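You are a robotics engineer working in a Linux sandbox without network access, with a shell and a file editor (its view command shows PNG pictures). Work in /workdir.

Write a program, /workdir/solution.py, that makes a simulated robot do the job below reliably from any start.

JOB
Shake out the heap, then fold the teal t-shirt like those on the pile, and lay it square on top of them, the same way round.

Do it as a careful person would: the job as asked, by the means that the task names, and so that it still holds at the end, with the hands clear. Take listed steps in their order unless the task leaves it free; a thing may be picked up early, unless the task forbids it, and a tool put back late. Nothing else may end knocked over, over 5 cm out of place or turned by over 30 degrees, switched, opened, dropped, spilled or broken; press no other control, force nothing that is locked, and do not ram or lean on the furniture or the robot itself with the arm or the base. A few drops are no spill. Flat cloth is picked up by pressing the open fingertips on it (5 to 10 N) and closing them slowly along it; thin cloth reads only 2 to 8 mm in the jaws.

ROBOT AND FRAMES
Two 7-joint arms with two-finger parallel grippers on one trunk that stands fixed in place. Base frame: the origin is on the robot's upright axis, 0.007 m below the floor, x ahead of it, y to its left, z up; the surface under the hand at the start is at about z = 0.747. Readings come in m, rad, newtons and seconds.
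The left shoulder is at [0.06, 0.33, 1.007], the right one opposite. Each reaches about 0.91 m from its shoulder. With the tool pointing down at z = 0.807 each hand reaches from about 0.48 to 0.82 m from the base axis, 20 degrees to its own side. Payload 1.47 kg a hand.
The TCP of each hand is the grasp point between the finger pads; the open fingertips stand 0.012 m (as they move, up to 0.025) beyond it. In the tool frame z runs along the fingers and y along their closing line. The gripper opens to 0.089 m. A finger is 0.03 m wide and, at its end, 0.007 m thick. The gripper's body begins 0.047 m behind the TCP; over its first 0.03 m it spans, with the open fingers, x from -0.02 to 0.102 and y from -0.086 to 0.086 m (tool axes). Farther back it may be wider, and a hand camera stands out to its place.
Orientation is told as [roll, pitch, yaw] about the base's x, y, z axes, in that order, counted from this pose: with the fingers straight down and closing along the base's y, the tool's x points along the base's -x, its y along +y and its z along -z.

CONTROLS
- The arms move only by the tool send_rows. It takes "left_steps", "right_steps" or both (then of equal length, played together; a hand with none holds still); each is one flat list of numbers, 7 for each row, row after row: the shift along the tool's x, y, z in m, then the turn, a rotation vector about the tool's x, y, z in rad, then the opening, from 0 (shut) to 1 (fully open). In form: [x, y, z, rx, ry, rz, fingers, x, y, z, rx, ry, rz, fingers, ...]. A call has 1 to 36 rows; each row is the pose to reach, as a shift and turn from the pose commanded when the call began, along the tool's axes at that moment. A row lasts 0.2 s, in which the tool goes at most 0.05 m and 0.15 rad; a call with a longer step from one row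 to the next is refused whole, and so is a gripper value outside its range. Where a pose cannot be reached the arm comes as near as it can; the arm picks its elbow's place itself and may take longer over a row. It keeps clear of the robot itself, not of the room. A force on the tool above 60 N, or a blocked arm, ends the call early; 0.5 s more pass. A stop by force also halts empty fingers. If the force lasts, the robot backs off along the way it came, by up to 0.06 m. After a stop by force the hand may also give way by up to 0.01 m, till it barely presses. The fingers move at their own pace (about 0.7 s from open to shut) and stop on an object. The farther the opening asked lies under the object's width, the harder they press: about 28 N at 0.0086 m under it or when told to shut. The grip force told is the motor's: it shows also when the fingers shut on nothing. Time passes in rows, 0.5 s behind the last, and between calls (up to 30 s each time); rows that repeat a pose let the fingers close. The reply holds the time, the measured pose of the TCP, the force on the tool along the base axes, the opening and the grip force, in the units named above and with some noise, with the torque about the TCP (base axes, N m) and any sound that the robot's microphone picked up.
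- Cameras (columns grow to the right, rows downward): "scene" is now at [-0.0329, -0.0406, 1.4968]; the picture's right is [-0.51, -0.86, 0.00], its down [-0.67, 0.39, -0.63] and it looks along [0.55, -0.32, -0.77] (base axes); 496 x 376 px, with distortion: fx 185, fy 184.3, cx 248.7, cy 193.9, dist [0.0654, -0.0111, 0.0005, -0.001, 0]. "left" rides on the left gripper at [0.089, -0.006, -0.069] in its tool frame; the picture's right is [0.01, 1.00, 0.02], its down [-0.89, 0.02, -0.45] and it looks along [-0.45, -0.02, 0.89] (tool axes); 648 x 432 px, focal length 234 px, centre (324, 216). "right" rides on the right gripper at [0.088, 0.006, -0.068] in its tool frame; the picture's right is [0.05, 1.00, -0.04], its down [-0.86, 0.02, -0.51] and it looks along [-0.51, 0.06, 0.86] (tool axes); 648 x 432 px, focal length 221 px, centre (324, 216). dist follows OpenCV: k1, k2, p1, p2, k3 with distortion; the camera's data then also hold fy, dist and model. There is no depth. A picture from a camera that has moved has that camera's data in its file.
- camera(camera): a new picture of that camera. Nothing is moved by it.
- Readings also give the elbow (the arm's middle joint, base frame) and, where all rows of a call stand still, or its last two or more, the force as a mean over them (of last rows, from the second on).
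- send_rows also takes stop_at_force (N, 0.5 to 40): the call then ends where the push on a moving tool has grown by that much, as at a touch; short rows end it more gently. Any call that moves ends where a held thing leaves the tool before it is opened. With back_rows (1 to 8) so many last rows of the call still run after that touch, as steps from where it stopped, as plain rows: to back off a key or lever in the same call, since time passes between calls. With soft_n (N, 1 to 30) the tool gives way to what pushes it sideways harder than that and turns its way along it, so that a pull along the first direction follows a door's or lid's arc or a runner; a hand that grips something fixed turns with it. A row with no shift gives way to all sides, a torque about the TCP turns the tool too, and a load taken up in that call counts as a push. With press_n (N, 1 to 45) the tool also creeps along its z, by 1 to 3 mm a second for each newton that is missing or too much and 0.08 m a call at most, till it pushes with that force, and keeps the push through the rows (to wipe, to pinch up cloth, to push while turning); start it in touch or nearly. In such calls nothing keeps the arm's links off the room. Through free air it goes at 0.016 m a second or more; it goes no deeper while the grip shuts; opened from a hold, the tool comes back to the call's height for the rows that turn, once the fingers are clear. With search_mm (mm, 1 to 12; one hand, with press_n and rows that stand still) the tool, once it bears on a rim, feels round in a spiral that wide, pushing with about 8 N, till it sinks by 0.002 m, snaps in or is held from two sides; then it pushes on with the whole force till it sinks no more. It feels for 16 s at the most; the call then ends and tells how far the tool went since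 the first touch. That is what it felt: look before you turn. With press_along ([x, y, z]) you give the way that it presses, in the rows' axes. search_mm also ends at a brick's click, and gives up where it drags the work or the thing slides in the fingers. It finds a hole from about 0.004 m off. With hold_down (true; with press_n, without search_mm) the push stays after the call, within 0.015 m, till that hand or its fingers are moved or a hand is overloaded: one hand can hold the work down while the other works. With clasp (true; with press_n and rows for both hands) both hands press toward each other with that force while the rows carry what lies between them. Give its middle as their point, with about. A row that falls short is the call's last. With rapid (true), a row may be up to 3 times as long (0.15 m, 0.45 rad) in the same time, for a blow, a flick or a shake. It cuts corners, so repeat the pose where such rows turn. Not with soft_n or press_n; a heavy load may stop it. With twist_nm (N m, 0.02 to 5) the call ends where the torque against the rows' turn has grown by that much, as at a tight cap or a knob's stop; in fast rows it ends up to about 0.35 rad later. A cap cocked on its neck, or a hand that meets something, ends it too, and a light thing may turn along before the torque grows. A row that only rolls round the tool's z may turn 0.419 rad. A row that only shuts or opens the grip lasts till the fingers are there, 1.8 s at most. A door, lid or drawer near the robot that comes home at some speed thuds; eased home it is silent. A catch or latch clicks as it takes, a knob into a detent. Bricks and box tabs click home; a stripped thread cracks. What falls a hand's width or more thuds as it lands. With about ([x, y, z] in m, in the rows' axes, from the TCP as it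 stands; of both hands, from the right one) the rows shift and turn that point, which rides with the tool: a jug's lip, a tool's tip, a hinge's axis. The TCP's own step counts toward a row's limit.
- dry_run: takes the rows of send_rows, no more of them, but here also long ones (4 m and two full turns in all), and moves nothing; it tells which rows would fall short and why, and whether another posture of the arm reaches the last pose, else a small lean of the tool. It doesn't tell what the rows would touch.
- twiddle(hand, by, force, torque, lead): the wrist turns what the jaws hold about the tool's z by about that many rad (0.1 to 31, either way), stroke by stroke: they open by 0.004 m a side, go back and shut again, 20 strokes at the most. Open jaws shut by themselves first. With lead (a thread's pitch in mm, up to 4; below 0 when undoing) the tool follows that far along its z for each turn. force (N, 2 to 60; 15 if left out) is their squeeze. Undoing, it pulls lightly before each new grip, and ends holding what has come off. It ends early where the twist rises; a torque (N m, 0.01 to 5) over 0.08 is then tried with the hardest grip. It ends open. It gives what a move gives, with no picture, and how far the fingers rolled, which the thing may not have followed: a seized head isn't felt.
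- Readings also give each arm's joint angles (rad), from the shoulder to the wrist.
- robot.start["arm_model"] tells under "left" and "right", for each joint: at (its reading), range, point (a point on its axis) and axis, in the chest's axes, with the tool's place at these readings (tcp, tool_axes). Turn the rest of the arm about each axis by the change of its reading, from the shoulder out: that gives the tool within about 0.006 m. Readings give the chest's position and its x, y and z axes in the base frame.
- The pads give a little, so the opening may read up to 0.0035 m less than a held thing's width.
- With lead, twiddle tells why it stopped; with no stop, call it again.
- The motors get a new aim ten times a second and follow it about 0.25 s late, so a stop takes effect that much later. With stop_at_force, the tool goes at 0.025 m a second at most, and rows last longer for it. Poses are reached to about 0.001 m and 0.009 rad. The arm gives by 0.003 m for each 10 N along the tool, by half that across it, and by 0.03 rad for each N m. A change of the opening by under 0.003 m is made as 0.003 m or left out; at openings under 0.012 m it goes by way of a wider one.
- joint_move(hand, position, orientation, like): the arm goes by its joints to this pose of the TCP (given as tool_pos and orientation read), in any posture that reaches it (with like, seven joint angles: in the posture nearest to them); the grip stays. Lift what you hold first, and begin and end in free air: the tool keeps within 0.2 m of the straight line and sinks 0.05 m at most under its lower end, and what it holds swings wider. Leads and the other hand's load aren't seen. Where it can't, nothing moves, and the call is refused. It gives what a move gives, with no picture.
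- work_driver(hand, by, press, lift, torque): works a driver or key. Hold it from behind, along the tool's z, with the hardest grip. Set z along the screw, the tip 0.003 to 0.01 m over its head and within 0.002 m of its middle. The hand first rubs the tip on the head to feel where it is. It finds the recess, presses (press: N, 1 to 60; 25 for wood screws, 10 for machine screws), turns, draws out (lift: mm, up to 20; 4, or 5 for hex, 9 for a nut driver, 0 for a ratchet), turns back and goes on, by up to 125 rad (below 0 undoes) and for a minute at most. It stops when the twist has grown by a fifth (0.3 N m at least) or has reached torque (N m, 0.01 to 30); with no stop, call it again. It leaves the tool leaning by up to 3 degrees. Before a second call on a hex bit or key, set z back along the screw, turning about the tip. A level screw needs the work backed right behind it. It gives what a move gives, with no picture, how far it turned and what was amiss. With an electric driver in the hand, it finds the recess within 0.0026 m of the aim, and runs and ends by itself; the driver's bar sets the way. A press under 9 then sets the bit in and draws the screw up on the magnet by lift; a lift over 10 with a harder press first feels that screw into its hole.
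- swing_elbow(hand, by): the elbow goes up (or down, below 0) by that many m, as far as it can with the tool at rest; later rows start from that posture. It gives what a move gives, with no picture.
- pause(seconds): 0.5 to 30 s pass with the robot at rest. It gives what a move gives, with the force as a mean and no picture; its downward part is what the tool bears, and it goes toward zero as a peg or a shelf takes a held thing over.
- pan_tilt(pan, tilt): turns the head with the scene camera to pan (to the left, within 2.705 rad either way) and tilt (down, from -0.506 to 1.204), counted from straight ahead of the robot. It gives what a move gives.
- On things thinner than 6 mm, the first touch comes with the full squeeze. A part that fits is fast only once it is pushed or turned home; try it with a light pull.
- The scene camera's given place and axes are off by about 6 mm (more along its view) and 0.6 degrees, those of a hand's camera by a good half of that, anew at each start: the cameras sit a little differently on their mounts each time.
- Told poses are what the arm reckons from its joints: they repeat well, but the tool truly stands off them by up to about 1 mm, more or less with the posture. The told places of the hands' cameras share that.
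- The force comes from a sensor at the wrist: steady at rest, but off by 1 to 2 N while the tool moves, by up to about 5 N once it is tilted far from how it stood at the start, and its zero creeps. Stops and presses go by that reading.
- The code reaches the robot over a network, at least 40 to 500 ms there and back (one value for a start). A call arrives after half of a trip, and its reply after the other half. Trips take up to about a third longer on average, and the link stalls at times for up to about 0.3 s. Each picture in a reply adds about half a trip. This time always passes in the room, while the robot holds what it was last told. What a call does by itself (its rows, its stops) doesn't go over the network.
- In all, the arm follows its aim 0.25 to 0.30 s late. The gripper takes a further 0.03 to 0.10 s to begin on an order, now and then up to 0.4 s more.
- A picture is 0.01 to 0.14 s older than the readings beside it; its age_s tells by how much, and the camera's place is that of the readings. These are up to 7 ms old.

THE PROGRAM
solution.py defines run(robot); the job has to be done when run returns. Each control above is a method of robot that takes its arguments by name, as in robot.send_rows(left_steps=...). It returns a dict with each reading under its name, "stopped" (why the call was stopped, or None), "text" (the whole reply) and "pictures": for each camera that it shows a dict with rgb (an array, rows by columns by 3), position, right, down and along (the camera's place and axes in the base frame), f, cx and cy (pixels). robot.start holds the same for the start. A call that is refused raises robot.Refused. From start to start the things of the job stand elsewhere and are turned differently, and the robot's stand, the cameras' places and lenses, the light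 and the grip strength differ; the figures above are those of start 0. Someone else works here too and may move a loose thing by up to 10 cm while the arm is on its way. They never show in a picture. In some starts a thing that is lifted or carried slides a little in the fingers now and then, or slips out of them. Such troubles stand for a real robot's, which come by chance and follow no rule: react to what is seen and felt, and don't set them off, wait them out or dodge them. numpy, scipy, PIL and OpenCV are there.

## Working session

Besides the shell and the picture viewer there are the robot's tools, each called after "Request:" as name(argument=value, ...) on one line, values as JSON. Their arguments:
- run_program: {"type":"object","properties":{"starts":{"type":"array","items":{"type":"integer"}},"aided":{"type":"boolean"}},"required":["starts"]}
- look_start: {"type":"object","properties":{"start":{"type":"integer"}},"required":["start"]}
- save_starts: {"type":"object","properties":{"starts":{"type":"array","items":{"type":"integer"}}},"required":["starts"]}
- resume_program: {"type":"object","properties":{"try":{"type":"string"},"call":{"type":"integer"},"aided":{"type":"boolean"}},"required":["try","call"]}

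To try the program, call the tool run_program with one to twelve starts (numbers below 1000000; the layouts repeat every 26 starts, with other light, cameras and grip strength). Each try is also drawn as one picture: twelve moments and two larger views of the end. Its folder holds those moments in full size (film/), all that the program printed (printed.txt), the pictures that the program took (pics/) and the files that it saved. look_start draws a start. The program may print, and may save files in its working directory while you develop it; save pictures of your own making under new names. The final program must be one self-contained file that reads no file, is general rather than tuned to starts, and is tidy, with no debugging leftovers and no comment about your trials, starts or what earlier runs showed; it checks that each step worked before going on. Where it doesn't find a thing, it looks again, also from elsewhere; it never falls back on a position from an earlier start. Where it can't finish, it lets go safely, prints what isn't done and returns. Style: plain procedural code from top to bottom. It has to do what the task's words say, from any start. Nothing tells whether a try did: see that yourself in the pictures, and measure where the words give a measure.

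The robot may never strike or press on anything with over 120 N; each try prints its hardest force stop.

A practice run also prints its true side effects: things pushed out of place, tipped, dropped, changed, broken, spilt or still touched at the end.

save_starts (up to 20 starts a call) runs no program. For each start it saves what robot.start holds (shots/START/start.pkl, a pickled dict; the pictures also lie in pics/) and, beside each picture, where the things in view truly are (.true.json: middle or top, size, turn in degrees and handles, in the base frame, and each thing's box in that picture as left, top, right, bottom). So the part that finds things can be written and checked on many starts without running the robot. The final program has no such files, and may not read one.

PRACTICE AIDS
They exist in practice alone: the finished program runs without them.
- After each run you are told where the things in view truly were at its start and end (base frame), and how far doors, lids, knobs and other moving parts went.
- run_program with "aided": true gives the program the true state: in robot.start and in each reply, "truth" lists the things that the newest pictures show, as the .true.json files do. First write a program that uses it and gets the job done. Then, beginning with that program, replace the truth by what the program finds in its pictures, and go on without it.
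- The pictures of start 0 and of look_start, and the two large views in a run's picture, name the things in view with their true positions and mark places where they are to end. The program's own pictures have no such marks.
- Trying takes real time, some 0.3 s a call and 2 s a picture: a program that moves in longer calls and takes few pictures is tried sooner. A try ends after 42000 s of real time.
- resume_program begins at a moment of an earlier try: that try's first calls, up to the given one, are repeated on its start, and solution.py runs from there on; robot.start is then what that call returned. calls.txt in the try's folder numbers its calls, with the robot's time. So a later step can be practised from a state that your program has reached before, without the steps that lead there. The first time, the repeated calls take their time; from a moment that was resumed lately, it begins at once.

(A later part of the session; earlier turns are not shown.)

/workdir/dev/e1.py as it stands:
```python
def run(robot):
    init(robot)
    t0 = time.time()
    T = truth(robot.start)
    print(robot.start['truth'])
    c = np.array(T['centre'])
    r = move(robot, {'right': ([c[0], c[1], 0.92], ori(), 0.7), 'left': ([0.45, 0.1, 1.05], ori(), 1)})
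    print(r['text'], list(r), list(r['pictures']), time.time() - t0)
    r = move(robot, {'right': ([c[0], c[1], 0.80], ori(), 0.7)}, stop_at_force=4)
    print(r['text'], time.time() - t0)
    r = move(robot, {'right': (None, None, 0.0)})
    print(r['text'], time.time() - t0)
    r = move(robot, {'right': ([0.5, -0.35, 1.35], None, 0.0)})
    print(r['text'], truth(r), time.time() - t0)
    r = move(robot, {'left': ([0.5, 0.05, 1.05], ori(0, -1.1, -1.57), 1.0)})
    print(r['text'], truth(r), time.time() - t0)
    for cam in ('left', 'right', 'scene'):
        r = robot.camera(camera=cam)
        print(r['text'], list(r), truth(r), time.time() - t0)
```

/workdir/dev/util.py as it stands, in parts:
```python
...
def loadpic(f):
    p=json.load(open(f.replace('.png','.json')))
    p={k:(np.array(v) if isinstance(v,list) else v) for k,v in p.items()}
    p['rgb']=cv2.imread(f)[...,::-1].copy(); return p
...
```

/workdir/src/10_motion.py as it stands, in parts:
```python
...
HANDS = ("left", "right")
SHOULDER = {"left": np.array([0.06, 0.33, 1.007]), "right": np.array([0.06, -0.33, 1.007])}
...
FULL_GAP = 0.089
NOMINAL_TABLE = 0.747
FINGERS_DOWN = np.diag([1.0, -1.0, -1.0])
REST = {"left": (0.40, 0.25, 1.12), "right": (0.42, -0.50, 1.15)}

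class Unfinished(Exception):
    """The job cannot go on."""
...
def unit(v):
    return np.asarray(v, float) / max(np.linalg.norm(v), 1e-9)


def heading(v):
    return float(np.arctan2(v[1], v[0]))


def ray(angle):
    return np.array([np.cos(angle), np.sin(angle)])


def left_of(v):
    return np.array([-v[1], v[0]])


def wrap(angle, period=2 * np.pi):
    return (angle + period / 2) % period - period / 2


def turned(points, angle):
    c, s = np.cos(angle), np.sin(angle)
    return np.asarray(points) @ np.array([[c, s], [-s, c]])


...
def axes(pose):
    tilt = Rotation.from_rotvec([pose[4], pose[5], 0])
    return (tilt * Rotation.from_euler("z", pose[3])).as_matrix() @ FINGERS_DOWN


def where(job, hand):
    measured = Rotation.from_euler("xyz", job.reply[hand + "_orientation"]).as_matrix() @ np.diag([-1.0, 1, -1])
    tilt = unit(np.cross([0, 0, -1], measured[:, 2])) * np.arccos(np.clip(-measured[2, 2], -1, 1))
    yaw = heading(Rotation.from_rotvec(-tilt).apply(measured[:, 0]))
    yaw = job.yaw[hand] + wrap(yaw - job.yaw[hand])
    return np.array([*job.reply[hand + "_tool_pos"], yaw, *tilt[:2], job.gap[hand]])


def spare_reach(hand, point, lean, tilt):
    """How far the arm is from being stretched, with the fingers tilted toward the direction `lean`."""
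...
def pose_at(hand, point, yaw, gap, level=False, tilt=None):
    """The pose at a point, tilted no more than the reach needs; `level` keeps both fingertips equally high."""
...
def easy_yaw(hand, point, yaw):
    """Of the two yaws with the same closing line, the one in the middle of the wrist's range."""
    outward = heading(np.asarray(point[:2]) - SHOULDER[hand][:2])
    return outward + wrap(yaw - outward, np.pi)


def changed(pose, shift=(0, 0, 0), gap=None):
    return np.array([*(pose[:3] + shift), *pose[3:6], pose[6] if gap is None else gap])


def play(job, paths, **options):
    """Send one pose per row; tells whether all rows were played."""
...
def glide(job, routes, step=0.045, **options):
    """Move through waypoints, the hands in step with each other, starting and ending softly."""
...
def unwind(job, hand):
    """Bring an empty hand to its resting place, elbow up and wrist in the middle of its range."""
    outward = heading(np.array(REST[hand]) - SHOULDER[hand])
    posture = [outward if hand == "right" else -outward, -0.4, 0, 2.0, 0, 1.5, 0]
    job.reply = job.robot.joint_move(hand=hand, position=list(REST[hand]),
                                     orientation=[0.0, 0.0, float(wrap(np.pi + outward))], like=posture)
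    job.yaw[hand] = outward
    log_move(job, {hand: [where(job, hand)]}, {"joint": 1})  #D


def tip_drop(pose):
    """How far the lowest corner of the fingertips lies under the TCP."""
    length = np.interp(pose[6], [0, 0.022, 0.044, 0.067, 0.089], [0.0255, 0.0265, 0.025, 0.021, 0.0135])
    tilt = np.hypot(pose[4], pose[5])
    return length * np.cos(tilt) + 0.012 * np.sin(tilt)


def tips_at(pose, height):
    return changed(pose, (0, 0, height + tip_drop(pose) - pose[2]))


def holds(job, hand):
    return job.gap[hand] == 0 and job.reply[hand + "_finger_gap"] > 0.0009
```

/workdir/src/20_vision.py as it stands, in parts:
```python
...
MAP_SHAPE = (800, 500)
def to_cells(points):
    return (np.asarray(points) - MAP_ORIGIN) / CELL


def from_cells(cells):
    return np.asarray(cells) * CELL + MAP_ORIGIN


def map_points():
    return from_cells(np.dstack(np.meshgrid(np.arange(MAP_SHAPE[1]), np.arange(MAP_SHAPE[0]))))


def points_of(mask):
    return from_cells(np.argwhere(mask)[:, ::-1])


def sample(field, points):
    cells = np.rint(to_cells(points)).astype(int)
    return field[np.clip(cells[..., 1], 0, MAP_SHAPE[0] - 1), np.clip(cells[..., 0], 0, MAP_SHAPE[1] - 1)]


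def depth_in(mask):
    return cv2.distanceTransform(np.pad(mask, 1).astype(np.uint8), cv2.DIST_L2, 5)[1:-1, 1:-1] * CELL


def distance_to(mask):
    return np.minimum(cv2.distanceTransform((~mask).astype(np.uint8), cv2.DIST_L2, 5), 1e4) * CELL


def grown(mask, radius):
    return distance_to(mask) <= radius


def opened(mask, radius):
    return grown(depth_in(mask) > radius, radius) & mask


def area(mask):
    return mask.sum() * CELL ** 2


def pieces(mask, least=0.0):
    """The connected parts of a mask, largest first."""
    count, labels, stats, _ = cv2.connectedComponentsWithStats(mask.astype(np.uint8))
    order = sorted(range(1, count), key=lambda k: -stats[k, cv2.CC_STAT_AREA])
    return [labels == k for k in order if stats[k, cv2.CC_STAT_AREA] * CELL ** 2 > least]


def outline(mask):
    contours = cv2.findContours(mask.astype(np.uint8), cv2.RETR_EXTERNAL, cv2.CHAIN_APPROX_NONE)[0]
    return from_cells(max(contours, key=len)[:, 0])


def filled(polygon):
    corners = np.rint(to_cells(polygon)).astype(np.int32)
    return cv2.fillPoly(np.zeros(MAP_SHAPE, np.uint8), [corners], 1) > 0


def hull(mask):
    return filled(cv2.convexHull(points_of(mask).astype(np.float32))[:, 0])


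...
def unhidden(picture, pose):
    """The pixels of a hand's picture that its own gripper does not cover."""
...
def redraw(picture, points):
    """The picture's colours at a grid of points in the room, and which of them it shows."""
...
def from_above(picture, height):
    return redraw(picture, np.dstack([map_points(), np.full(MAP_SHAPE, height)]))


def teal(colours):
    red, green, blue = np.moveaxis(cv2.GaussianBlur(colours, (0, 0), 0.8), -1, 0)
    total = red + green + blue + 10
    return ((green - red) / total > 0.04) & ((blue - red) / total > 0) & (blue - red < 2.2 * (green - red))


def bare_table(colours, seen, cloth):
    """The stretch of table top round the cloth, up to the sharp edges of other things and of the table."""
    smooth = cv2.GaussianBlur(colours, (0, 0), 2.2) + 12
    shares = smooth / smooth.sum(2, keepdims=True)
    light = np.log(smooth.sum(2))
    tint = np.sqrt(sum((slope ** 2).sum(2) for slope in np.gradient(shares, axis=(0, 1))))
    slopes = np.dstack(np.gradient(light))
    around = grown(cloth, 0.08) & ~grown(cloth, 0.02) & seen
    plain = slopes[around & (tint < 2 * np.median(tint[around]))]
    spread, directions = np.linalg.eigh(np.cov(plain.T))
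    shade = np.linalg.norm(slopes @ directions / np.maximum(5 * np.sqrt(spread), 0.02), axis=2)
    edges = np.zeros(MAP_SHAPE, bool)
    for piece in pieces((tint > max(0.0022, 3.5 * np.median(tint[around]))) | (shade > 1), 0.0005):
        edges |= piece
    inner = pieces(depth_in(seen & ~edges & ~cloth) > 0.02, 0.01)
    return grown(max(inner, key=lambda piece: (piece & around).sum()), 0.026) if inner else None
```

View /workdir/view/a.png

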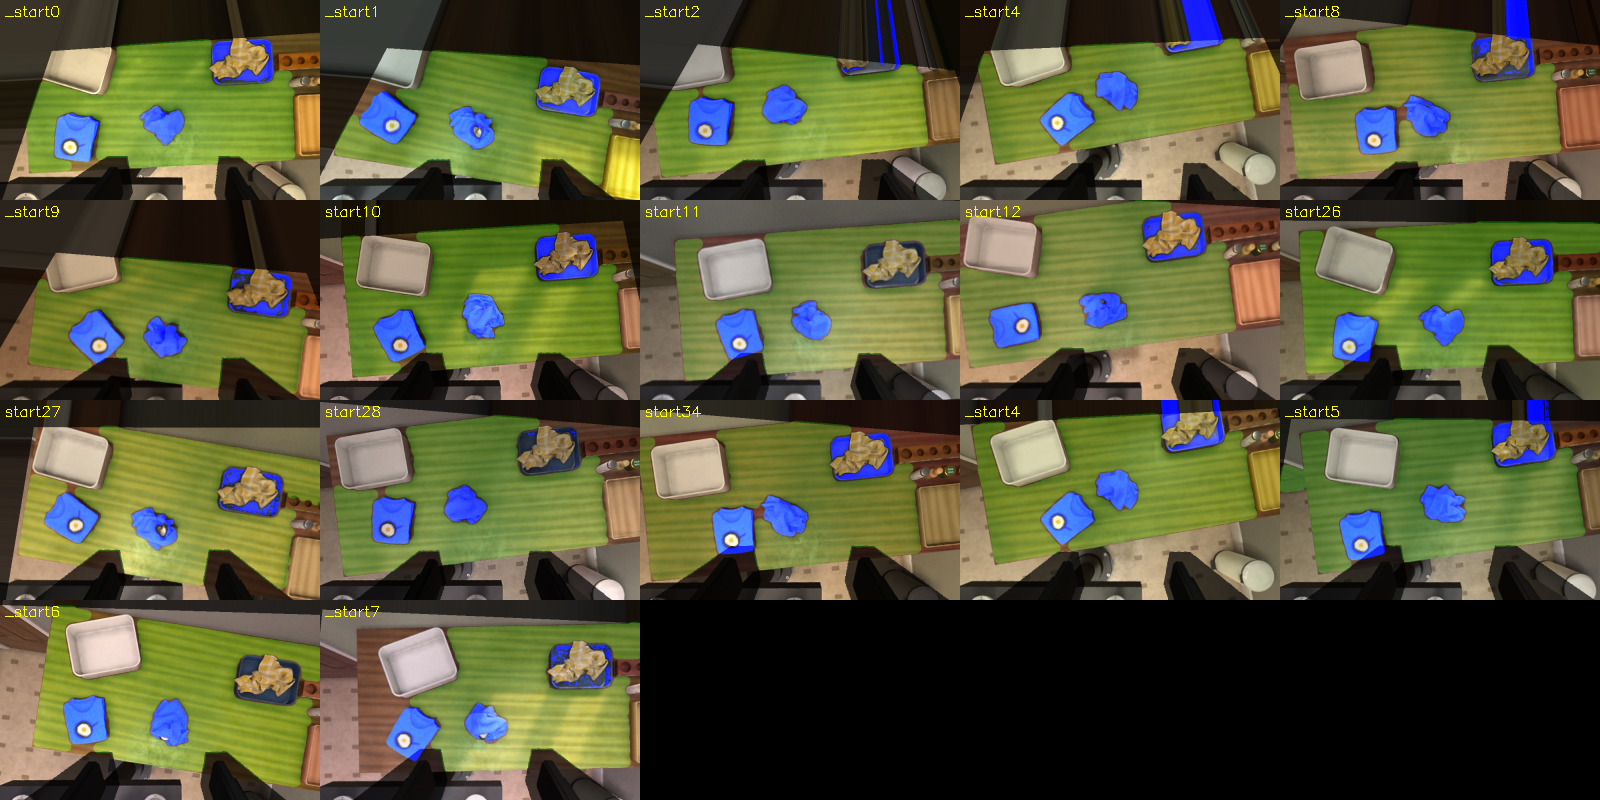

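```bash
cd /workdir; cat > dev/a.py <<'E'
from util import *
exec(open('src/10_motion.py').read()+open('src/20_vision.py').read())
for d in sorted(glob.glob('runs/00[45]_*')):
    out=d[-7:]
    for cam in ('right','left','scene'):
        p=loadpic(f'{d}/pics/000_{cam}.png')
        c,seen=from_above(p,.75)
        r,g,b=np.moveaxis(cv2.GaussianBlur(c,(0,0),1),-1,0)
        m=((np.maximum(g,b)-r)/(r+g+b+10)>.08)&seen
        out+=' |'
        for q in pieces(m,.004)[:3]:
            k=depth_in(q)>.004
            if not k.any(): continue
            P=points_of(q).mean(0)
            if P[1]>-.2 or P[1]<-.55:
                out+=' %s %.2f/%.2f/%.2f'%('T' if P[1]<-.55 else 'p',np.median(((g-r)/(r+g+b+10))[k]),np.median(((b-g)/(r+g+b+10))[k]),np.median(((b-r)/(g-r+.1))[k]))
    print(out)
E
python3 dev/a.py
```

```text
_start0 | p 0.14/-0.05/0.65 T 0.08/0.06/1.74 | p 0.19/-0.03/0.85 T 0.11/0.07/1.61 | p 0.15/-0.01/0.91 T 0.06/0.08/2.33
_start1 | p 0.17/0.02/1.12 T 0.08/0.08/1.95 | p 0.16/-0.01/0.92 T 0.09/0.07/1.76 | p 0.15/0.02/1.15 T 0.05/0.07/2.47
_start2 | p 0.17/-0.01/0.91 T 0.11/0.09/1.77 | p 0.18/0.01/1.06 T 0.08/0.09/2.10 | p 0.18/-0.02/0.91
_start4 | p 0.16/-0.03/0.84 T 0.10/0.06/1.54 | p 0.18/0.00/1.02 T 0.08/0.06/1.77 | p 0.16/0.04/1.23 T 0.06/0.09/2.41
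_start8 | p 0.15/0.00/1.01 | p 0.19/0.01/1.07 T 0.09/0.08/1.94 | p 0.17/0.02/1.13 T 0.06/0.08/2.15
_start9 | p 0.13/-0.05/0.63 T 0.05/0.05/1.88 | p 0.16/0.02/1.14 | p 0.16/-0.02/0.88
start10 | T 0.07/0.06/1.85 p 0.16/-0.03/0.80 | p 0.17/-0.02/0.90 T 0.06/0.06/1.84 | p 0.15/0.01/1.04 T 0.06/0.09/2.33
start11 | p 0.15/0.03/1.22 T 0.06/0.10/2.60 | p 0.17/0.00/1.01 T 0.08/0.11/2.46 | p 0.15/0.04/1.28
start12 | T 0.05/0.07/2.22 | p 0.16/-0.00/0.99 T 0.07/0.06/1.84 | p 0.18/0.00/1.02
start26 | p 0.17/-0.01/0.94 T 0.11/0.09/1.77 | p 0.20/-0.05/0.75 | p 0.15/-0.01/0.96 T 0.06/0.07/2.20
start27 | p 0.13/-0.04/0.72 T 0.06/0.06/2.04 | p 0.17/-0.01/0.95 T 0.06/0.10/2.77 | p 0.15/-0.03/0.81
start28 | p 0.11/0.01/1.06 T 0.08/0.11/2.40 | p 0.17/0.01/1.06 T 0.06/0.10/2.63 | p 0.16/-0.02/0.90 T 0.10/0.10/1.95
_start3 | p 0.11/0.01/1.12 | p 0.14/0.02/1.11 | p 0.13/-0.01/0.95
start34 | p 0.14/-0.03/0.75 T 0.06/0.05/1.77 | p 0.17/0.00/1.00 T 0.08/0.09/2.21 | p 0.21/-0.02/0.88 T 0.08/0.06/1.74
_start4 | p 0.16/-0.03/0.84 T 0.10/0.06/1.54 | p 0.18/0.00/1.02 T 0.08/0.06/1.77 | p 0.16/0.04/1.23 T 0.06/0.09/2.41
_start5 | p 0.17/-0.00/0.98 T 0.10/0.11/2.06 | p 0.18/0.03/1.18 T 0.08/0.11/2.37 | p 0.16/0.02/1.13 T 0.06/0.12/2.87
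_start6 | p 0.14/0.03/1.19 T 0.06/0.11/2.81 | p 0.19/0.01/1.06 | p 0.19/0.02/1.08 T 0.06/0.10/2.47
_start7 | p 0.14/0.03/1.23 T 0.06/0.08/2.28 | p 0.15/0.03/1.23 T 0.07/0.08/2.18 | p 0.16/0.01/1.05
```

```bash
cd /workdir; python3 - <<'E'
s=open('src/20_vision.py').read()
s=s.replace("""    return ((green - red) / total > 0.04) & ((blue - red) / total > 0) & (blue - red < 2.2 * (green - red))
""","""    return ((green - red) / total > level) & (blue > red) & (blue - red < 1.8 * (green - red))


def blueness(colours, mask):
    red, green, blue = np.median(colours[mask], axis=0)
    return (blue - red) / max(green - red, 1)


def print_in(colours, cloth):
    \"\"\"The light part of the chest print, where the cloth shows it.\"\"\"
    plain = np.median(colours[cloth], axis=0)
    light = (depth_in(cloth) > 0.006) & (colours[..., 0] > 1.15 * plain[1]) & (colours[..., 1] > 1.15 * plain[1])
    return opened(light, 0.003)
""").replace("def teal(colours):","def teal(colours, level=0.03):")
s+='''
def photo(job, hand):
    picture = dict(job.robot.camera(camera=hand)["pictures"][hand])
    picture["clear"] = unhidden(picture, changed(where(job, hand), gap=job.reply[hand + "_finger_gap"]))
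    log_photo(job, hand, picture)  #D
    return picture


def view_pose(job, centre, height):
    """The pose of the right hand whose camera has the table round `centre` in plain view."""
    point = [centre[0] - 0.06 - 0.17 * height, centre[1], job.table + height - 0.095]
    pose = pose_at("right", point, 0.0, FULL_GAP, tilt=0.35)
    return pose if spare_reach("right", point, (1, 0), 0.35) > 0.02 else pose_at("right", point, 0.0, FULL_GAP)


def lifted_clear(job, hand):
    here = where(job, hand)
    return changed(here, (0, 0, max(0.0, job.table + 0.14 - here[2])))


def look(job, centre, height):
    glide(job, {"right": [lifted_clear(job, "right"), view_pose(job, centre, height)]})
    return photo(job, "right")


def shirt_in(job, picture, above=0.005):
    """The loose shirt as a picture shows it on the table, or None."""
    colours, seen = from_above(picture, job.table + above)
    pile = grown(job.pile.mask, 0.008)
    lens = picture["position"]
    scale = (lens[2] - job.table - above) / (lens[2] - job.pile.top)
    pile = hull(pile | filled(lens[:2] + (outline(pile) - lens[:2]) * scale))
    found = pieces(opened(teal(colours) & seen & ~pile & (job.room > -0.05), 0.003), 0.001)
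    if not found:
        return None
    mask = ndimage.binary_fill_holes(found[0])
    return SimpleNamespace(mask=mask, colours=colours, seen=seen & ~pile, print=print_in(colours, mask),
                           centre=points_of(mask).mean(0), whole=not (grown(mask, 0.006) & ~seen).any())


def find_shirt(job, height=0.5):
    """Look where the shirt was last, and from elsewhere if that does not show all of it."""
    places = [job.shirt_at, job.middle, job.middle + (0, -0.25), job.middle + (-0.15, 0.1)]
    shirt = None
    for _ in range(4):
        shirt = shirt_in(job, look(job, places.pop(0), height)) or shirt
        if shirt and shirt.whole:
            break
        places, height = ([shirt.centre] if shirt else []) + places, 0.58
    if not shirt:
        raise Unfinished("the t-shirt is not to be seen on the table")
    job.shirt_at = shirt.centre
    return shirt


def folded_shape(mask, printed):
    """Middle, heading toward the collar, length and width of a folded shirt that lies print up."""
    edge = outline(mask)
    centre, _, degrees = cv2.minAreaRect(edge.astype(np.float32))
    away = centre - points_of(printed).mean(0)
    angle = max(np.radians(degrees + 90 * np.arange(4)), key=lambda a: ray(a) @ away)
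    for _ in range(2):
        local = turned(edge - centre, -angle)
        sides = local[np.abs(local[:, 0]) < 0.33 * np.ptp(local[:, 0])]
        angle += np.mean([np.arctan(np.polyfit(*sides[sides[:, 1] * side > 0].T, 1)[0]) for side in (-1, 1)])
    local = turned(edge, -angle)
    low, high = np.percentile(local, [2, 98], axis=0)
    return SimpleNamespace(mask=mask, centre=turned((low + high) / 2, angle), angle=wrap(angle),
                           length=high[0] - low[0], width=high[1] - low[1])


# ---------------------------------------------------------------- the table and what is on it

def pile_likeness(colours, mask):
    box = cv2.minAreaRect(outline(mask).astype(np.float32))[1]
    return area(mask) / (box[0] * box[1]) + min(area(print_in(colours, mask)) / area(mask), 0.08) * 5


def survey(job):
    """Map the free table, the pile and the heap from several views."""
    bare, views = np.zeros(MAP_SHAPE, bool), []
    for centre in ((0.50, -0.25), (0.58, -0.50), (0.62, -0.15), (0.45, -0.45)):
        colours, seen = from_above(look(job, centre, 0.6), job.table)
        things = [ndimage.binary_fill_holes(piece) for piece in pieces(opened(teal(colours) & seen, 0.006), 0.008)]
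        things = [thing for thing in things if blueness(colours, thing) < 1.48]
        if things:
            bare |= bare_table(colours, seen, np.any(things, axis=0))
        if len(things) >= 2:
            things.sort(key=lambda thing: -pile_likeness(colours, thing))
            heap = min(things[1:], key=lambda thing: abs(blueness(colours, thing) - blueness(colours, things[0])))
            views.append((things[0], heap))
        if len(views) == 2:
            break
    if not views or not bare.any():
        raise Unfinished("the heap and the pile are not both to be seen")
    pile, heap = (np.any(masks, axis=0) for masks in zip(*views))
    job.top = hull(bare | pile | heap)
    things = opened(job.top & ~bare & ~grown(pile | heap, 0.03), 0.012)
    job.free = job.top & ~np.any([np.zeros(MAP_SHAPE, bool), *pieces(things, 0.008)], axis=0)
    job.shirt_at = points_of(heap).mean(0)
    reachable = np.linalg.norm(map_points() - SHOULDER["right"][:2], axis=2) < 0.62
    job.middle = from_cells(np.unravel_index(np.argmax(depth_in(job.free & ~pile) * reachable), MAP_SHAPE)[::-1])
    touch_table(job, from_cells(np.unravel_index(np.argmax(depth_in(bare & ~heap) * reachable), MAP_SHAPE)[::-1]))
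    find_pile(job, points_of(views[0][0]).mean(0))


def touch_table(job, spot):
    above = pose_at("right", [*spot, job.table + 0.06], 0.0, 0.04)
    glide(job, {"right": [changed(above, (0, 0, 0.12)), above]})
    if glide(job, {"right": [changed(above, (0, 0, -0.075))]}, stop_at_force=4):
        raise Unfinished("the table is not felt where it was seen")
    play(job, {"right": [where(job, "right")] * 3}, press_n=5)
    here = where(job, "right")
    job.table = here[2] - tip_drop(here) + 0.001


def find_pile(job, near):
    """Measure the pile from straight above, and note how much room is left round it."""
    top = job.table + PILE_HEIGHT
    for height in (0.36, 0.45, 0.55):
        colours, seen = from_above(look(job, near, height), top)
        things = [ndimage.binary_fill_holes(piece) for piece in pieces(opened(teal(colours) & seen, 0.006), 0.01)]
        things = [thing for thing in things if area(print_in(colours, thing)) > 0.001]
        if not things:
            continue
        mask = min(things, key=lambda thing: np.linalg.norm(points_of(thing).mean(0) - near))
        near = points_of(mask).mean(0)
        if not (grown(mask, 0.006) & ~seen).any():
            job.pile = folded_shape(mask, print_in(colours, mask))
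            job.pile.top = top
            free = job.free & ~mask
            job.room = depth_in(free) - distance_to(free)
            log_map(job, "pile", colours, [mask, free], [job.pile.centre, job.pile.centre + 0.1 * ray(job.pile.angle)])  #D
            return
    raise Unfinished("the pile is not to be seen")

'''
s=s.replace("if inner else None","if inner else seen & False")
open('src/20_vision.py','w').write(s)
s=open('src/10_motion.py').read()
s=s.replace("NOMINAL_TABLE = 0.747\n","NOMINAL_TABLE = 0.747\nPILE_HEIGHT = 0.036\n")
open('src/10_motion.py','w').write(s)
E
cat > dev/debug.py <<'E'

import time as _time, pickle as _pickle, traceback as _tb
_T0 = _time.time()
_N = [0]
np.set_printoptions(precision=3, suppress=True, linewidth=200)
def log(job, *a):
    with open('log.txt', 'a') as f:
        print('[%d %.0f/%.0f]' % (getattr(job.robot, 'n', 0), job.reply.get('t', 0), _time.time() - _T0), *a, file=f)
def log_move(job, paths, options):
    r = job.reply
    s = ' '.join('%s %s F%s g%.1f' % (h[0], where(job, h)[:6], r[h + '_ft_force'], 1000 * r[h + '_finger_gap']) for h in paths)
    extra = [l for l in r['text'].split('\n') if not l.startswith(('t:', 'left_', 'right_', 'chest', 'head', 'left joints', 'right joints'))]
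    log(job, ' mv', s, options or '', ('!! %s %s' % (r['stopped'], extra)) if r['stopped'] or extra else '')
def log_photo(job, hand, picture):
    _N[0] += 1
    T = [t for t in getattr(job.robot, 'truth', None) or [] if 't-shirt' in t['name']]
    st = {k: v for k, v in vars(job).items() if k not in ('robot', 'reply', 'room')}
    import gzip
    _pickle.dump(dict(hand=hand, picture=picture, truth=T, job=st, call=job.robot.n, reply={k: v for k, v in job.reply.items() if k != 'pictures'}), gzip.open('ph%03d.pkl' % _N[0], 'wb', 1))
    t = [t for t in T if t['name'] == 'teal t-shirt']
    log(job, 'photo', _N[0], hand, {k: t[0].get(k) for k in ('own_corners', 'neck', 'lies_open', 'top_z')} if t else '')
def log_map(job, name, colours, masks=(), points=(), lines=()):
    im = colours.clip(0, 255).astype('u1').copy()
    cols = [(255, 255, 0), (255, 0, 255), (0, 255, 0), (255, 128, 0), (255, 255, 255)]
    for m, c in zip(masks, cols):
        cv2.drawContours(im, cv2.findContours(m.astype('u1'), cv2.RETR_LIST, cv2.CHAIN_APPROX_NONE)[0], -1, c, 1)
    for l in lines:
        cv2.polylines(im, [np.rint(to_cells(l)).astype('i4')], False, (255, 255, 255), 1)
    for k, p in enumerate(points):
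        cv2.circle(im, tuple(int(v) for v in np.rint(to_cells(p[:2]))), 3, [(255, 0, 0), (0, 0, 255), (0, 255, 0), (255, 0, 255)][k % 4], -1)
    im = im.transpose(1, 0, 2)[::-1, ::-1, ::-1]
    _N.append(0)
    cv2.imwrite('m%03d_%02d_%s.jpg' % (_N[0], len(_N), name), im, [cv2.IMWRITE_JPEG_QUALITY, 92])
class _Wrap:
    def __init__(s, r, n=0):
        s.r = r; s.n = n; s.start = r.start; s.Refused = r.Refused; s.truth = r.start.get('truth')
    def __getattr__(s, k):
        def f(**kw):
            out = getattr(s.r, k)(**kw)
            s.n += 1
            if k == 'camera': s.truth = out.get('truth')
            return out
        return f
_run = run
def run(robot):
    try:
        _run(_Wrap(robot))
    except Exception:
        open('log.txt', 'a').write(_tb.format_exc())
        print(_tb.format_exc()[-400:])
E
cat > build.sh <<'E'
#!/bin/bash
# ./build.sh [extra files]  -> solution.py with logging ; ./build.sh final -> clean
cd /workdir
if [ "$1" = final ]; then cat src/*.py | grep -v '#D$' > solution.py; else cat src/*.py "$@" dev/debug.py > solution.py; fi
python3 -c "exec(open('solution.py').read())" && wc -l solution.py
E
chmod +x build.sh
cat > src/30_unfold.py <<'E'

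# ---------------------------------------------------------------- taking and letting go

def pinch(job, hand, point, yaw, gap=0.045, thick=0.012):
    """Press the open fingertips on the cloth and close them along it; tells whether they hold it."""
    down = tips_at(pose_at(hand, [*point, job.table + 0.02], yaw, gap, level=True), job.table + thick)
    above = pose_at(hand, [*point, job.table + 0.13], yaw, gap, level=True)
    along = axes(down)[:, 2]
    down[:2] += along[:2] / along[2] * thick
    glide(job, {hand: [lifted_clear(job, hand), above, changed(down, (0, 0, 0.02)), down]})
    here = where(job, hand)
    if np.linalg.norm(here[:3] - down[:3]) > 0.02:
        return False
    play(job, {hand: [changed(here, gap=width) for width in np.linspace(gap, 0, 7)]}, press_n=7)
    return holds(job, hand)


def let_go(job, *hands, gap=0.035):
    """Open the fingers and draw them up out of the cloth."""
    poses = {hand: changed(where(job, hand), gap=gap) for hand in hands}
    play(job, {hand: [pose, pose] + [changed(pose, (0, 0, rise)) for rise in (0.005, 0.02, 0.05, 0.09)
                                     if max(p[2] for p in poses.values()) < job.table + 0.2]
               for hand, pose in poses.items()})


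def park(job, hand):
    outward = heading(np.array(REST[hand]) - SHOULDER[hand])
    glide(job, {hand: [lifted_clear(job, hand), pose_at(hand, REST[hand], outward, FULL_GAP)]})


def shake(job, *hands):
    poses = {hand: where(job, hand) for hand in hands}
    play(job, {hand: [changed(pose, (0, 0, -drop)) for drop in (0.08, 0, 0.08, 0, 0.08, 0, 0)]
               for hand, pose in poses.items()}, rapid=True)


# ---------------------------------------------------------------- shaking out

def tip_of(shirt, score):
    """The best point of the outline, and the direction in which the cloth runs out to it."""
    edge = outline(shirt.mask)
    tip = edge[np.argmax(score(edge))]
    cloth = points_of(shirt.mask)
    return tip, unit(tip - cloth[np.linalg.norm(cloth - tip, axis=1) < 0.05].mean(0))


def plan_rope(job):
    """A free line on the table that begins within the left hand's reach."""
    starts = map_points()[::8, ::8].reshape(-1, 2)
    stretch = np.linalg.norm(starts - SHOULDER["left"][:2], axis=1)
    best = (-np.inf,)
    for angle in -np.pi / 2 + np.linspace(-0.5, 0.6, 12):
        line = starts[:, None] + np.linspace(0, 0.56, 9)[:, None] * ray(angle)
        lack = np.maximum([0.1, 0.14, 0.16, 0.16, 0.16, 0.16, 0.14, 0.1, 0.08] - sample(job.room, line), 0)
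        far = np.maximum(np.linalg.norm(line[:, -1] - SHOULDER["right"][:2], axis=1) - 0.72, 0)
        score = -lack.sum(1) - 0.5 * np.maximum(stretch - 0.66, 0) - far + 0.05 * sample(job.room, line).mean(1)
        best = max(best, (score.max(), angle, *starts[np.argmax(score)]))
    return np.array(best[2:]), best[1]


def hanging_view(job, origin, angle):
    """The shirt in the air, drawn onto the upright plane through `origin`: x runs along `angle`, y upward."""
    picture = job.robot.camera(camera="scene")["pictures"]["scene"]
    log_photo(job, "scene", picture)  #D
    flat = map_points() - HANG_ORIGIN
    points = origin + flat[..., :1] * np.array([*ray(angle), 0]) + flat[..., 1:] * np.array([0, 0, 1])
    colours, seen = redraw(picture, points)
    sight = points - picture["position"]
    behind = picture["position"] + sight * (job.pile.top - picture["position"][2]) / np.minimum(sight[..., 2:], -1e-3)
    seen &= ~sample(grown(job.pile.mask, 0.03), behind[..., :2]) & (flat[..., 1] < 0.03)
    near = np.linalg.norm(flat, axis=2) < 0.15
    found = [piece for piece in pieces(opened(teal(colours, 0.07) & seen, 0.004), 0.004) if (piece & near).any()]
    log_map(job, "hang", colours, found[:1], [HANG_ORIGIN])  #D
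    if not found:
        return None
    mask = ndimage.binary_fill_holes(found[0])
    return SimpleNamespace(mask=mask, colours=colours, print=print_in(colours, mask),
                           edge=outline(mask) - HANG_ORIGIN)


HANG_ORIGIN = np.array([0.35, 0.0])


def lay_rope(job):
    """Lift what the right hand holds, shake it, and trail it onto the table, its lowest end first."""
    start, angle = plan_rope(job)
    here = where(job, "right")
    yaw = angle + np.pi * (ray(here[3]) @ job.outward["right"] < 0)
    top = pose_at("right", [*start, job.table + 0.63], yaw, 0)
    glide(job, {"right": [changed(here, (0, 0, 0.1)), top]})
    if holds(job, "right"):
        shake(job, "right")
    hanging = holds(job, "right") and hanging_view(job, top[:3], heading(start) - np.pi / 2)
    if not hanging:
        return None
    length = float(np.clip(-hanging.edge[:, 1].min(), 0.25, 0.56))
    log(job, "rope length", length, start, angle)  #D
    route = [pose_at("right", [*(start + along * ray(angle)), job.table + height], yaw, 0) for along, height in (
        (-0.06, length + 0.02), (0.05, length - 0.03), (0.25, length - 0.17), (length, 0.1))]
    glide(job, {"right": route})
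    job.shirt_at = start + ray(angle) * length / 2
    return SimpleNamespace(start=start, angle=angle, length=length) if holds(job, "right") else None


def pair(job, middle, angle, span, height):
    """Poses of both hands, `span` apart on a level line that runs from the left to the right one."""
    return {hand: pose_at(hand, [*(middle + side * span / 2 * ray(angle)), job.table + height],
                          angle + job.twist[hand], 0) for hand, side in zip(HANDS, (-1, 1))}


def glide_pair(job, stations, **options):
    poses = [pair(job, *station) for station in stations]
    done = glide(job, {hand: [both[hand] for both in poses] for hand in HANDS}, **options)
    return done


def hand_span(job):
    return np.linalg.norm(where(job, "left")[:3] - where(job, "right")[:3])

E
cat > dev/e4.py <<'E'

def new_job(robot):
    return SimpleNamespace(robot=robot, reply=robot.start, yaw=dict.fromkeys(HANDS, 0.0), gap=dict.fromkeys(HANDS, FULL_GAP), table=NOMINAL_TABLE, outward={}, twist={})

def run(robot):
    job = new_job(robot)
    unwind(job, 'left'); unwind(job, 'right')
    job.reply = robot.pan_tilt(pan=-0.3, tilt=0.65)
    survey(job)
    log(job, 'table', job.table, 'pile', job.pile.centre, job.pile.angle, job.pile.length, job.pile.width)
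    shirt = find_shirt(job, 0.4)
    core = distance_to(opened(shirt.mask, 0.04))
    tip, out = tip_of(shirt, lambda e: sample(core, e) - 2 * np.maximum(0.05 - sample(job.room, e), 0))
    for k in range(3):
        log_map(job, 'tip', shirt.colours, [shirt.mask], [tip, tip - 0.018 * out])
        job.outward['right'] = out
        if not pinch(job, 'right', tip - 0.018 * out, easy_yaw('right', tip, heading(out))):
            print('miss'); return
        rope = lay_rope(job)
        if not rope:
            print('lost'); return
        if rope.length > 0.485 or k == 2:
            break
        let_go(job, 'right')
        shirt = find_shirt(job, 0.45)
        tip, out = tip_of(shirt, lambda e: -e @ ray(rope.angle))
    yaw = rope.angle
    glide(job, {'left': [pose_at('left', [*(rope.start - 0.06 * ray(yaw)), job.table + 0.2], yaw, FULL_GAP, tilt=0.35)]})
    shirt = shirt_in(job, photo(job, 'left'))
    tip, out = tip_of(shirt, lambda e: -e @ ray(rope.angle))
    log_map(job, 'ltip', shirt.colours, [shirt.mask], [tip, tip - 0.018 * out])
    yaw += np.clip(wrap(heading(-out) - yaw), -0.3, 0.8)
    if not pinch(job, 'left', tip - 0.018 * out, yaw):
        print('left miss'); return
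    job.twist = {'left': 0, 'right': job.yaw['right'] - rope.angle}
    mid, ang = np.array([0.52, -0.18]), -np.pi / 2
    glide_pair(job, [(rope.start + 0.2 * ray(rope.angle), rope.angle, 0.34, 0.25), (rope.start + 0.12 * ray(rope.angle), rope.angle, 0.34, 0.48), (mid, ang, 0.38, 0.55)])
    hanging_view(job, where(job, 'left')[:3], ang)
    glide_pair(job, [(mid, ang, 0.56, 0.55)], stop_at_force=3)
    span = hand_span(job)
    log(job, 'span', span)
    hanging_view(job, where(job, 'left')[:3], ang)
    span -= 0.02
    glide_pair(job, [(mid, ang, span, 0.55)])
    shake(job, *HANDS)
    h = hanging_view(job, where(job, 'left')[:3], ang)
    H = -h.edge[:, 1].min()
    ang = rope.angle
    n = left_of(ray(ang))
    end = rope.start + (span / 2 - 0.03) * ray(ang) - 0.12 * n
    glide_pair(job, [(end + 0.30 * n - 0.03 * ray(ang), ang, span, H + 0.06), (end + 0.25 * n, ang, span, H - 0.03), (end + 0.10 * n, ang, span, H - 0.19), (end, ang, span, 0.04)])
    let_go(job, *HANDS)
    park(job, 'left')
    job.shirt_at = end + 0.15 * n
    shirt = find_shirt(job)
    log_map(job, 'laid', shirt.colours, [shirt.mask])
E
./build.sh dev/e4.py
```

```text
664 solution.py
```

Request:
run_program(starts=[0,1,2,3,4,5,6,7,8,9,10,12], aided=true)

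```text
start 0: the program ran to its end; ended at 134 s after 45 calls; force stops 0; side effects: none; picture: runs/006_start0/film.png
truly, at the start (base frame, m): teal t-shirt middle [0.484, -0.367, 0.778], its own corners (two of the hem, then the upper outer ends) [[0.507, -0.301, 0.759], [0.437, -0.35, 0.761], [0.484, -0.356, 0.748], [0.517, -0.287, 0.748]], the middle of its top edge [0.487, -0.34, 0.758], 18% lying open; folded teal t-shirt middle [0.411, 0.052, 0.777]; folded teal t-shirt middle [0.418, 0.058, 0.757]
truly, at the end (base frame, m): teal t-shirt middle [0.431, -0.383, 0.755], its own corners (two of the hem, then the upper outer ends) [[0.629, -0.262, 0.749], [0.582, -0.516, 0.753], [0.35, -0.594, 0.766], [0.379, -0.131, 0.761]], the middle of its top edge [0.444, -0.38, 0.753], 66% lying open; folded teal t-shirt middle [0.411, 0.052, 0.777]; folded teal t-shirt middle [0.418, 0.058, 0.757]

start 1: the program ran to its end; ended at 132 s after 47 calls; force stops 0; side effects: none; picture: runs/006_start1/film.png
truly, at the start (base frame, m): teal t-shirt middle [0.458, -0.329, 0.783], its own corners (two of the hem, then the upper outer ends) [[0.451, -0.254, 0.749], [0.445, -0.296, 0.749], [0.455, -0.374, 0.749], [0.514, -0.23, 0.749]], the middle of its top edge [0.512, -0.347, 0.749], 20% lying open; folded teal t-shirt middle [0.511, 0.082, 0.778]; folded teal t-shirt middle [0.509, 0.09, 0.758]
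truly, at the end (base frame, m): teal t-shirt middle [0.36, -0.377, 0.755], its own corners (two of the hem, then the upper outer ends) [[0.463, -0.298, 0.759], [0.351, -0.124, 0.755], [0.565, -0.368, 0.753], [0.283, -0.6, 0.75]], the middle of its top edge [0.38, -0.549, 0.75], 56% lying open; folded teal t-shirt middle [0.511, 0.082, 0.778]; folded teal t-shirt middle [0.509, 0.09, 0.758]

start 2: the program ran to its end; ended at 131 s after 47 calls; force stops 0; side effects: none; picture: runs/006_start2/film.png
truly, at the start (base frame, m): teal t-shirt middle [0.56, -0.277, 0.763], its own corners (two of the hem, then the upper outer ends) [[0.611, -0.294, 0.736], [0.56, -0.287, 0.775], [0.63, -0.228, 0.736], [0.541, -0.358, 0.736]], the middle of its top edge [0.541, -0.251, 0.737], 19% lying open; folded teal t-shirt middle [0.492, 0.071, 0.765]; folded teal t-shirt middle [0.498, 0.077, 0.745]; white basket middle [0.776, 0.144, 0.765], turned -80.0 degrees
truly, at the end (base frame, m): teal t-shirt middle [0.437, -0.302, 0.744], its own corners (two of the hem, then the upper outer ends) [[0.49, -0.097, 0.737], [0.624, -0.322, 0.742], [0.395, -0.555, 0.742], [0.376, -0.104, 0.759]], the middle of its top edge [0.328, -0.357, 0.737], 58% lying open; folded teal t-shirt middle [0.492, 0.071, 0.765]; folded teal t-shirt middle [0.498, 0.077, 0.745]

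start 3: the program ran to its end; ended at 87 s after 36 calls; force stops 0; side effects: none; picture: runs/006_start3/film.png
truly, at the start (base frame, m): teal t-shirt middle [0.587, -0.277, 0.763], its own corners (two of the hem, then the upper outer ends) [[0.635, -0.3, 0.734], [0.605, -0.3, 0.744], [0.662, -0.2, 0.734], [0.564, -0.356, 0.734]], the middle of its top edge [0.558, -0.182, 0.742], 19% lying open; folded teal t-shirt middle [0.562, -0.043, 0.763]; folded teal t-shirt middle [0.564, -0.035, 0.743]
truly, at the end (base frame, m): teal t-shirt middle [0.561, -0.436, 0.74], its own corners (two of the hem, then the upper outer ends) [[0.475, -0.177, 0.737], [0.588, -0.383, 0.735], [0.463, -0.676, 0.751], [0.762, -0.335, 0.741]], the middle of its top edge [0.671, -0.568, 0.737], 67% lying open

start 4: the program ran to its end; ended at 162 s after 49 calls; force stops 0; side effects: child tee is still touched; picture: runs/006_start4/film.png
truly, at the start (base frame, m): teal t-shirt middle [0.652, -0.338, 0.765], its own corners (two of the hem, then the upper outer ends) [[0.636, -0.271, 0.735], [0.642, -0.326, 0.734], [0.562, -0.396, 0.734], [0.714, -0.272, 0.734]], the middle of its top edge [0.655, -0.433, 0.735], 20% lying open; folded teal t-shirt middle [0.506, -0.102, 0.763]; folded teal t-shirt middle [0.514, -0.102, 0.743]
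truly, at the end (base frame, m): teal t-shirt middle [0.521, -0.43, 1.033], its own corners (two of the hem, then the upper outer ends) [[0.495, -0.495, 1.132], [0.579, -0.474, 1.221], [0.536, -0.497, 0.908], [0.512, -0.499, 0.872]], the middle of its top edge [0.513, -0.318, 0.864], 13% lying open
Traceback (most recent call last):
  File "solution.py", line 661, in run
    _run(_Wrap(robot))
    ~~~~^^^^^^^^^^^^^^
  File "solution.py", line 605, in run
    H = -h.edge[:, 1].min()
         ^^^^^^
AttributeError: 'NoneType' object has no attribute 'edge'

start 5: the program ran to its end; ended at 103 s after 36 calls; force stops 0; side effects: none; picture: runs/006_start5/film.png
truly, at the start (base frame, m): teal t-shirt middle [0.57, -0.367, 0.771], its own corners (two of the hem, then the upper outer ends) [[0.598, -0.459, 0.746], [0.633, -0.392, 0.746], [0.67, -0.307, 0.746], [0.526, -0.439, 0.746]], the middle of its top edge [0.581, -0.284, 0.747], 20% lying open; folded teal t-shirt middle [0.432, 0.012, 0.775]; folded teal t-shirt middle [0.436, 0.02, 0.755]; white basket middle [0.788, 0.002, 0.775], turned -98.0 degrees
truly, at the end (base frame, m): teal t-shirt middle [0.488, -0.397, 0.751], its own corners (two of the hem, then the upper outer ends) [[0.455, -0.639, 0.753], [0.567, -0.428, 0.761], [0.348, -0.175, 0.762], [0.704, -0.443, 0.752]], the middle of its top edge [0.572, -0.243, 0.747], 64% lying open; folded teal t-shirt middle [0.432, 0.012, 0.775]; folded teal t-shirt middle [0.436, 0.02, 0.755]

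start 6: the program ran to its end; ended at 89 s after 31 calls; force stops 0; side effects: child tee is still touched; picture: runs/006_start6/film.png
truly, at the start (base frame, m): teal t-shirt middle [0.467, -0.402, 0.775], its own corners (two of the hem, then the upper outer ends) [[0.447, -0.47, 0.748], [0.498, -0.446, 0.749], [0.586, -0.387, 0.749], [0.399, -0.471, 0.748]], the middle of its top edge [0.494, -0.358, 0.748], 22% lying open; folded teal t-shirt middle [0.496, -0.008, 0.777]; folded teal t-shirt middle [0.501, -0.001, 0.757]; white basket middle [0.83, -0.104, 0.777], turned -80.0 degrees
truly, at the end (base frame, m): teal t-shirt middle [0.421, -0.502, 0.768], its own corners (two of the hem, then the upper outer ends) [[0.441, -0.652, 0.749], [0.43, -0.698, 0.75], [0.364, -0.377, 0.758], [0.321, -0.376, 0.748]], the middle of its top edge [0.51, -0.359, 0.768], 39% lying open; folded teal t-shirt middle [0.496, -0.008, 0.777]; folded teal t-shirt middle [0.501, -0.001, 0.757]; yellow towel middle [0.682, -0.851, 0.773], its own corners [[0.648, -0.734, 0.785], [0.659, -0.8, 0.753], [0.623, -0.923, 0.775], [0.794, -0.843, 0.785]], 22% lying open; blue enamel dish middle [0.677, -0.869, 0.765], turned -99.0 degrees; white basket middle [0.83, -0.104, 0.777], turned -80.0 degrees
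"solution.py", line 661, in run
    _run(_Wrap(robot))
    ~~~~^^^^^^^^^^^^^^
  File "solution.py", line 588, in run
    tip, out = tip_of(shirt, lambda e: -e @ ray(rope.angle))
               ~~~~~~^^^^^^^^^^^^^^^^^^^^^^^^^^^^^^^^^^^^^^^
  File "solution.py", line 480, in tip_of
    edge = outline(shirt.mask)
                   ^^^^^^^^^^
AttributeError: 'NoneType' object has no attribute 'mask'

start 7: the program ran to its end; ended at 126 s after 40 calls; force stops 0; side effects: child tee is still touched; picture: runs/006_start7/film.png
truly, at the start (base frame, m): teal t-shirt middle [0.478, -0.383, 0.782], its own corners (two of the hem, then the upper outer ends) [[0.477, -0.428, 0.75], [0.487, -0.395, 0.75], [0.573, -0.35, 0.749], [0.435, -0.462, 0.749]], the middle of its top edge [0.482, -0.342, 0.75], 18% lying open; folded teal t-shirt middle [0.432, -0.035, 0.778]; folded teal t-shirt middle [0.44, -0.033, 0.758]
truly, at the end (base frame, m): teal t-shirt middle [0.519, -0.344, 1.062], its own corners (two of the hem, then the upper outer ends) [[0.536, -0.379, 1.261], [0.532, -0.39, 1.207], [0.55, -0.424, 0.909], [0.536, -0.424, 0.966]], the middle of its top edge [0.488, -0.274, 0.882], 14% lying open
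Traceback (most recent call last):
  File "solution.py", line 661, in run
    _run(_Wrap(robot))
    ~~~~^^^^^^^^^^^^^^
  File "solution.py", line 605, in run
    H = -h.edge[:, 1].min()
         ^^^^^^
AttributeError: 'NoneType' object has no attribute 'edge'

start 8: the program ran to its end; ended at 154 s after 45 calls; force stops 0; side effects: none; picture: runs/006_start8/film.png
truly, at the start (base frame, m): teal t-shirt middle [0.513, -0.286, 0.763], its own corners (two of the hem, then the upper outer ends) [[0.467, -0.309, 0.733], [0.514, -0.278, 0.746], [0.437, -0.356, 0.732], [0.595, -0.217, 0.732]], the middle of its top edge [0.531, -0.381, 0.733], 21% lying open; folded teal t-shirt middle [0.449, -0.048, 0.761]; folded teal t-shirt middle [0.454, -0.041, 0.741]; white basket middle [0.731, 0.144, 0.761], turned -81.0 degrees
truly, at the end (base frame, m): teal t-shirt middle [0.43, -0.448, 0.737], its own corners (two of the hem, then the upper outer ends) [[0.575, -0.248, 0.733], [0.642, -0.533, 0.739], [0.425, -0.701, 0.74], [0.262, -0.243, 0.738]], the middle of its top edge [0.417, -0.452, 0.733], 71% lying open

start 9: the program ran to its end; ended at 112 s after 46 calls; force stops 0; side effects: none; picture: runs/006_start9/film.png
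truly, at the start (base frame, m): teal t-shirt middle [0.408, -0.383, 0.769], its own corners (two of the hem, then the upper outer ends) [[0.447, -0.421, 0.738], [0.404, -0.385, 0.756], [0.506, -0.34, 0.738], [0.359, -0.435, 0.738]], the middle of its top edge [0.425, -0.281, 0.739], 19% lying open; folded teal t-shirt middle [0.426, -0.05, 0.767]; folded teal t-shirt middle [0.426, -0.042, 0.747]; white basket middle [0.774, 0.001, 0.767], turned -78.0 degrees
truly, at the end (base frame, m): teal t-shirt middle [0.313, -0.478, 0.743], its own corners (two of the hem, then the upper outer ends) [[0.495, -0.345, 0.739], [0.521, -0.631, 0.739], [0.242, -0.719, 0.743], [0.185, -0.239, 0.738]], the middle of its top edge [0.281, -0.478, 0.739], 75% lying open

start 10: the program ran to its end; ended at 134 s after 47 calls; force stops 0; side effects: none; picture: runs/006_start10/film.png
truly, at the start (base frame, m): teal t-shirt middle [0.506, -0.367, 0.777], its own corners (two of the hem, then the upper outer ends) [[0.508, -0.317, 0.746], [0.503, -0.36, 0.759], [0.414, -0.419, 0.746], [0.603, -0.326, 0.746]], the middle of its top edge [0.497, -0.477, 0.751], 22% lying open; folded teal t-shirt middle [0.424, 0.019, 0.774]; folded teal t-shirt middle [0.427, 0.027, 0.754]
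truly, at the end (base frame, m): teal t-shirt middle [0.452, -0.387, 0.751], its own corners (two of the hem, then the upper outer ends) [[0.378, -0.649, 0.766], [0.542, -0.429, 0.776], [0.373, -0.136, 0.769], [0.641, -0.489, 0.749]], the middle of its top edge [0.551, -0.252, 0.746], 60% lying open; folded teal t-shirt middle [0.424, 0.019, 0.774]; folded teal t-shirt middle [0.427, 0.027, 0.754]

start 12: the program ran to its end; ended at 176 s after 54 calls; force stops 0; side effects: none; picture: runs/006_start12/film.png
truly, at the start (base frame, m): teal t-shirt middle [0.556, -0.262, 0.769], its own corners (two of the hem, then the upper outer ends) [[0.583, -0.281, 0.735], [0.569, -0.252, 0.735], [0.491, -0.194, 0.734], [0.523, -0.358, 0.734]], the middle of its top edge [0.474, -0.268, 0.735], 20% lying open; folded teal t-shirt middle [0.478, 0.154, 0.763]; folded teal t-shirt middle [0.47, 0.158, 0.743]
truly, at the end (base frame, m): teal t-shirt middle [0.511, -0.221, 0.744], its own corners (two of the hem, then the upper outer ends) [[0.469, -0.455, 0.737], [0.505, -0.445, 0.742], [0.618, -0.125, 0.735], [0.64, -0.156, 0.737]], the middle of its top edge [0.487, -0.023, 0.74], 36% lying open; folded teal t-shirt middle [0.478, 0.154, 0.763]; folded teal t-shirt middle [0.47, 0.158, 0.743]
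```

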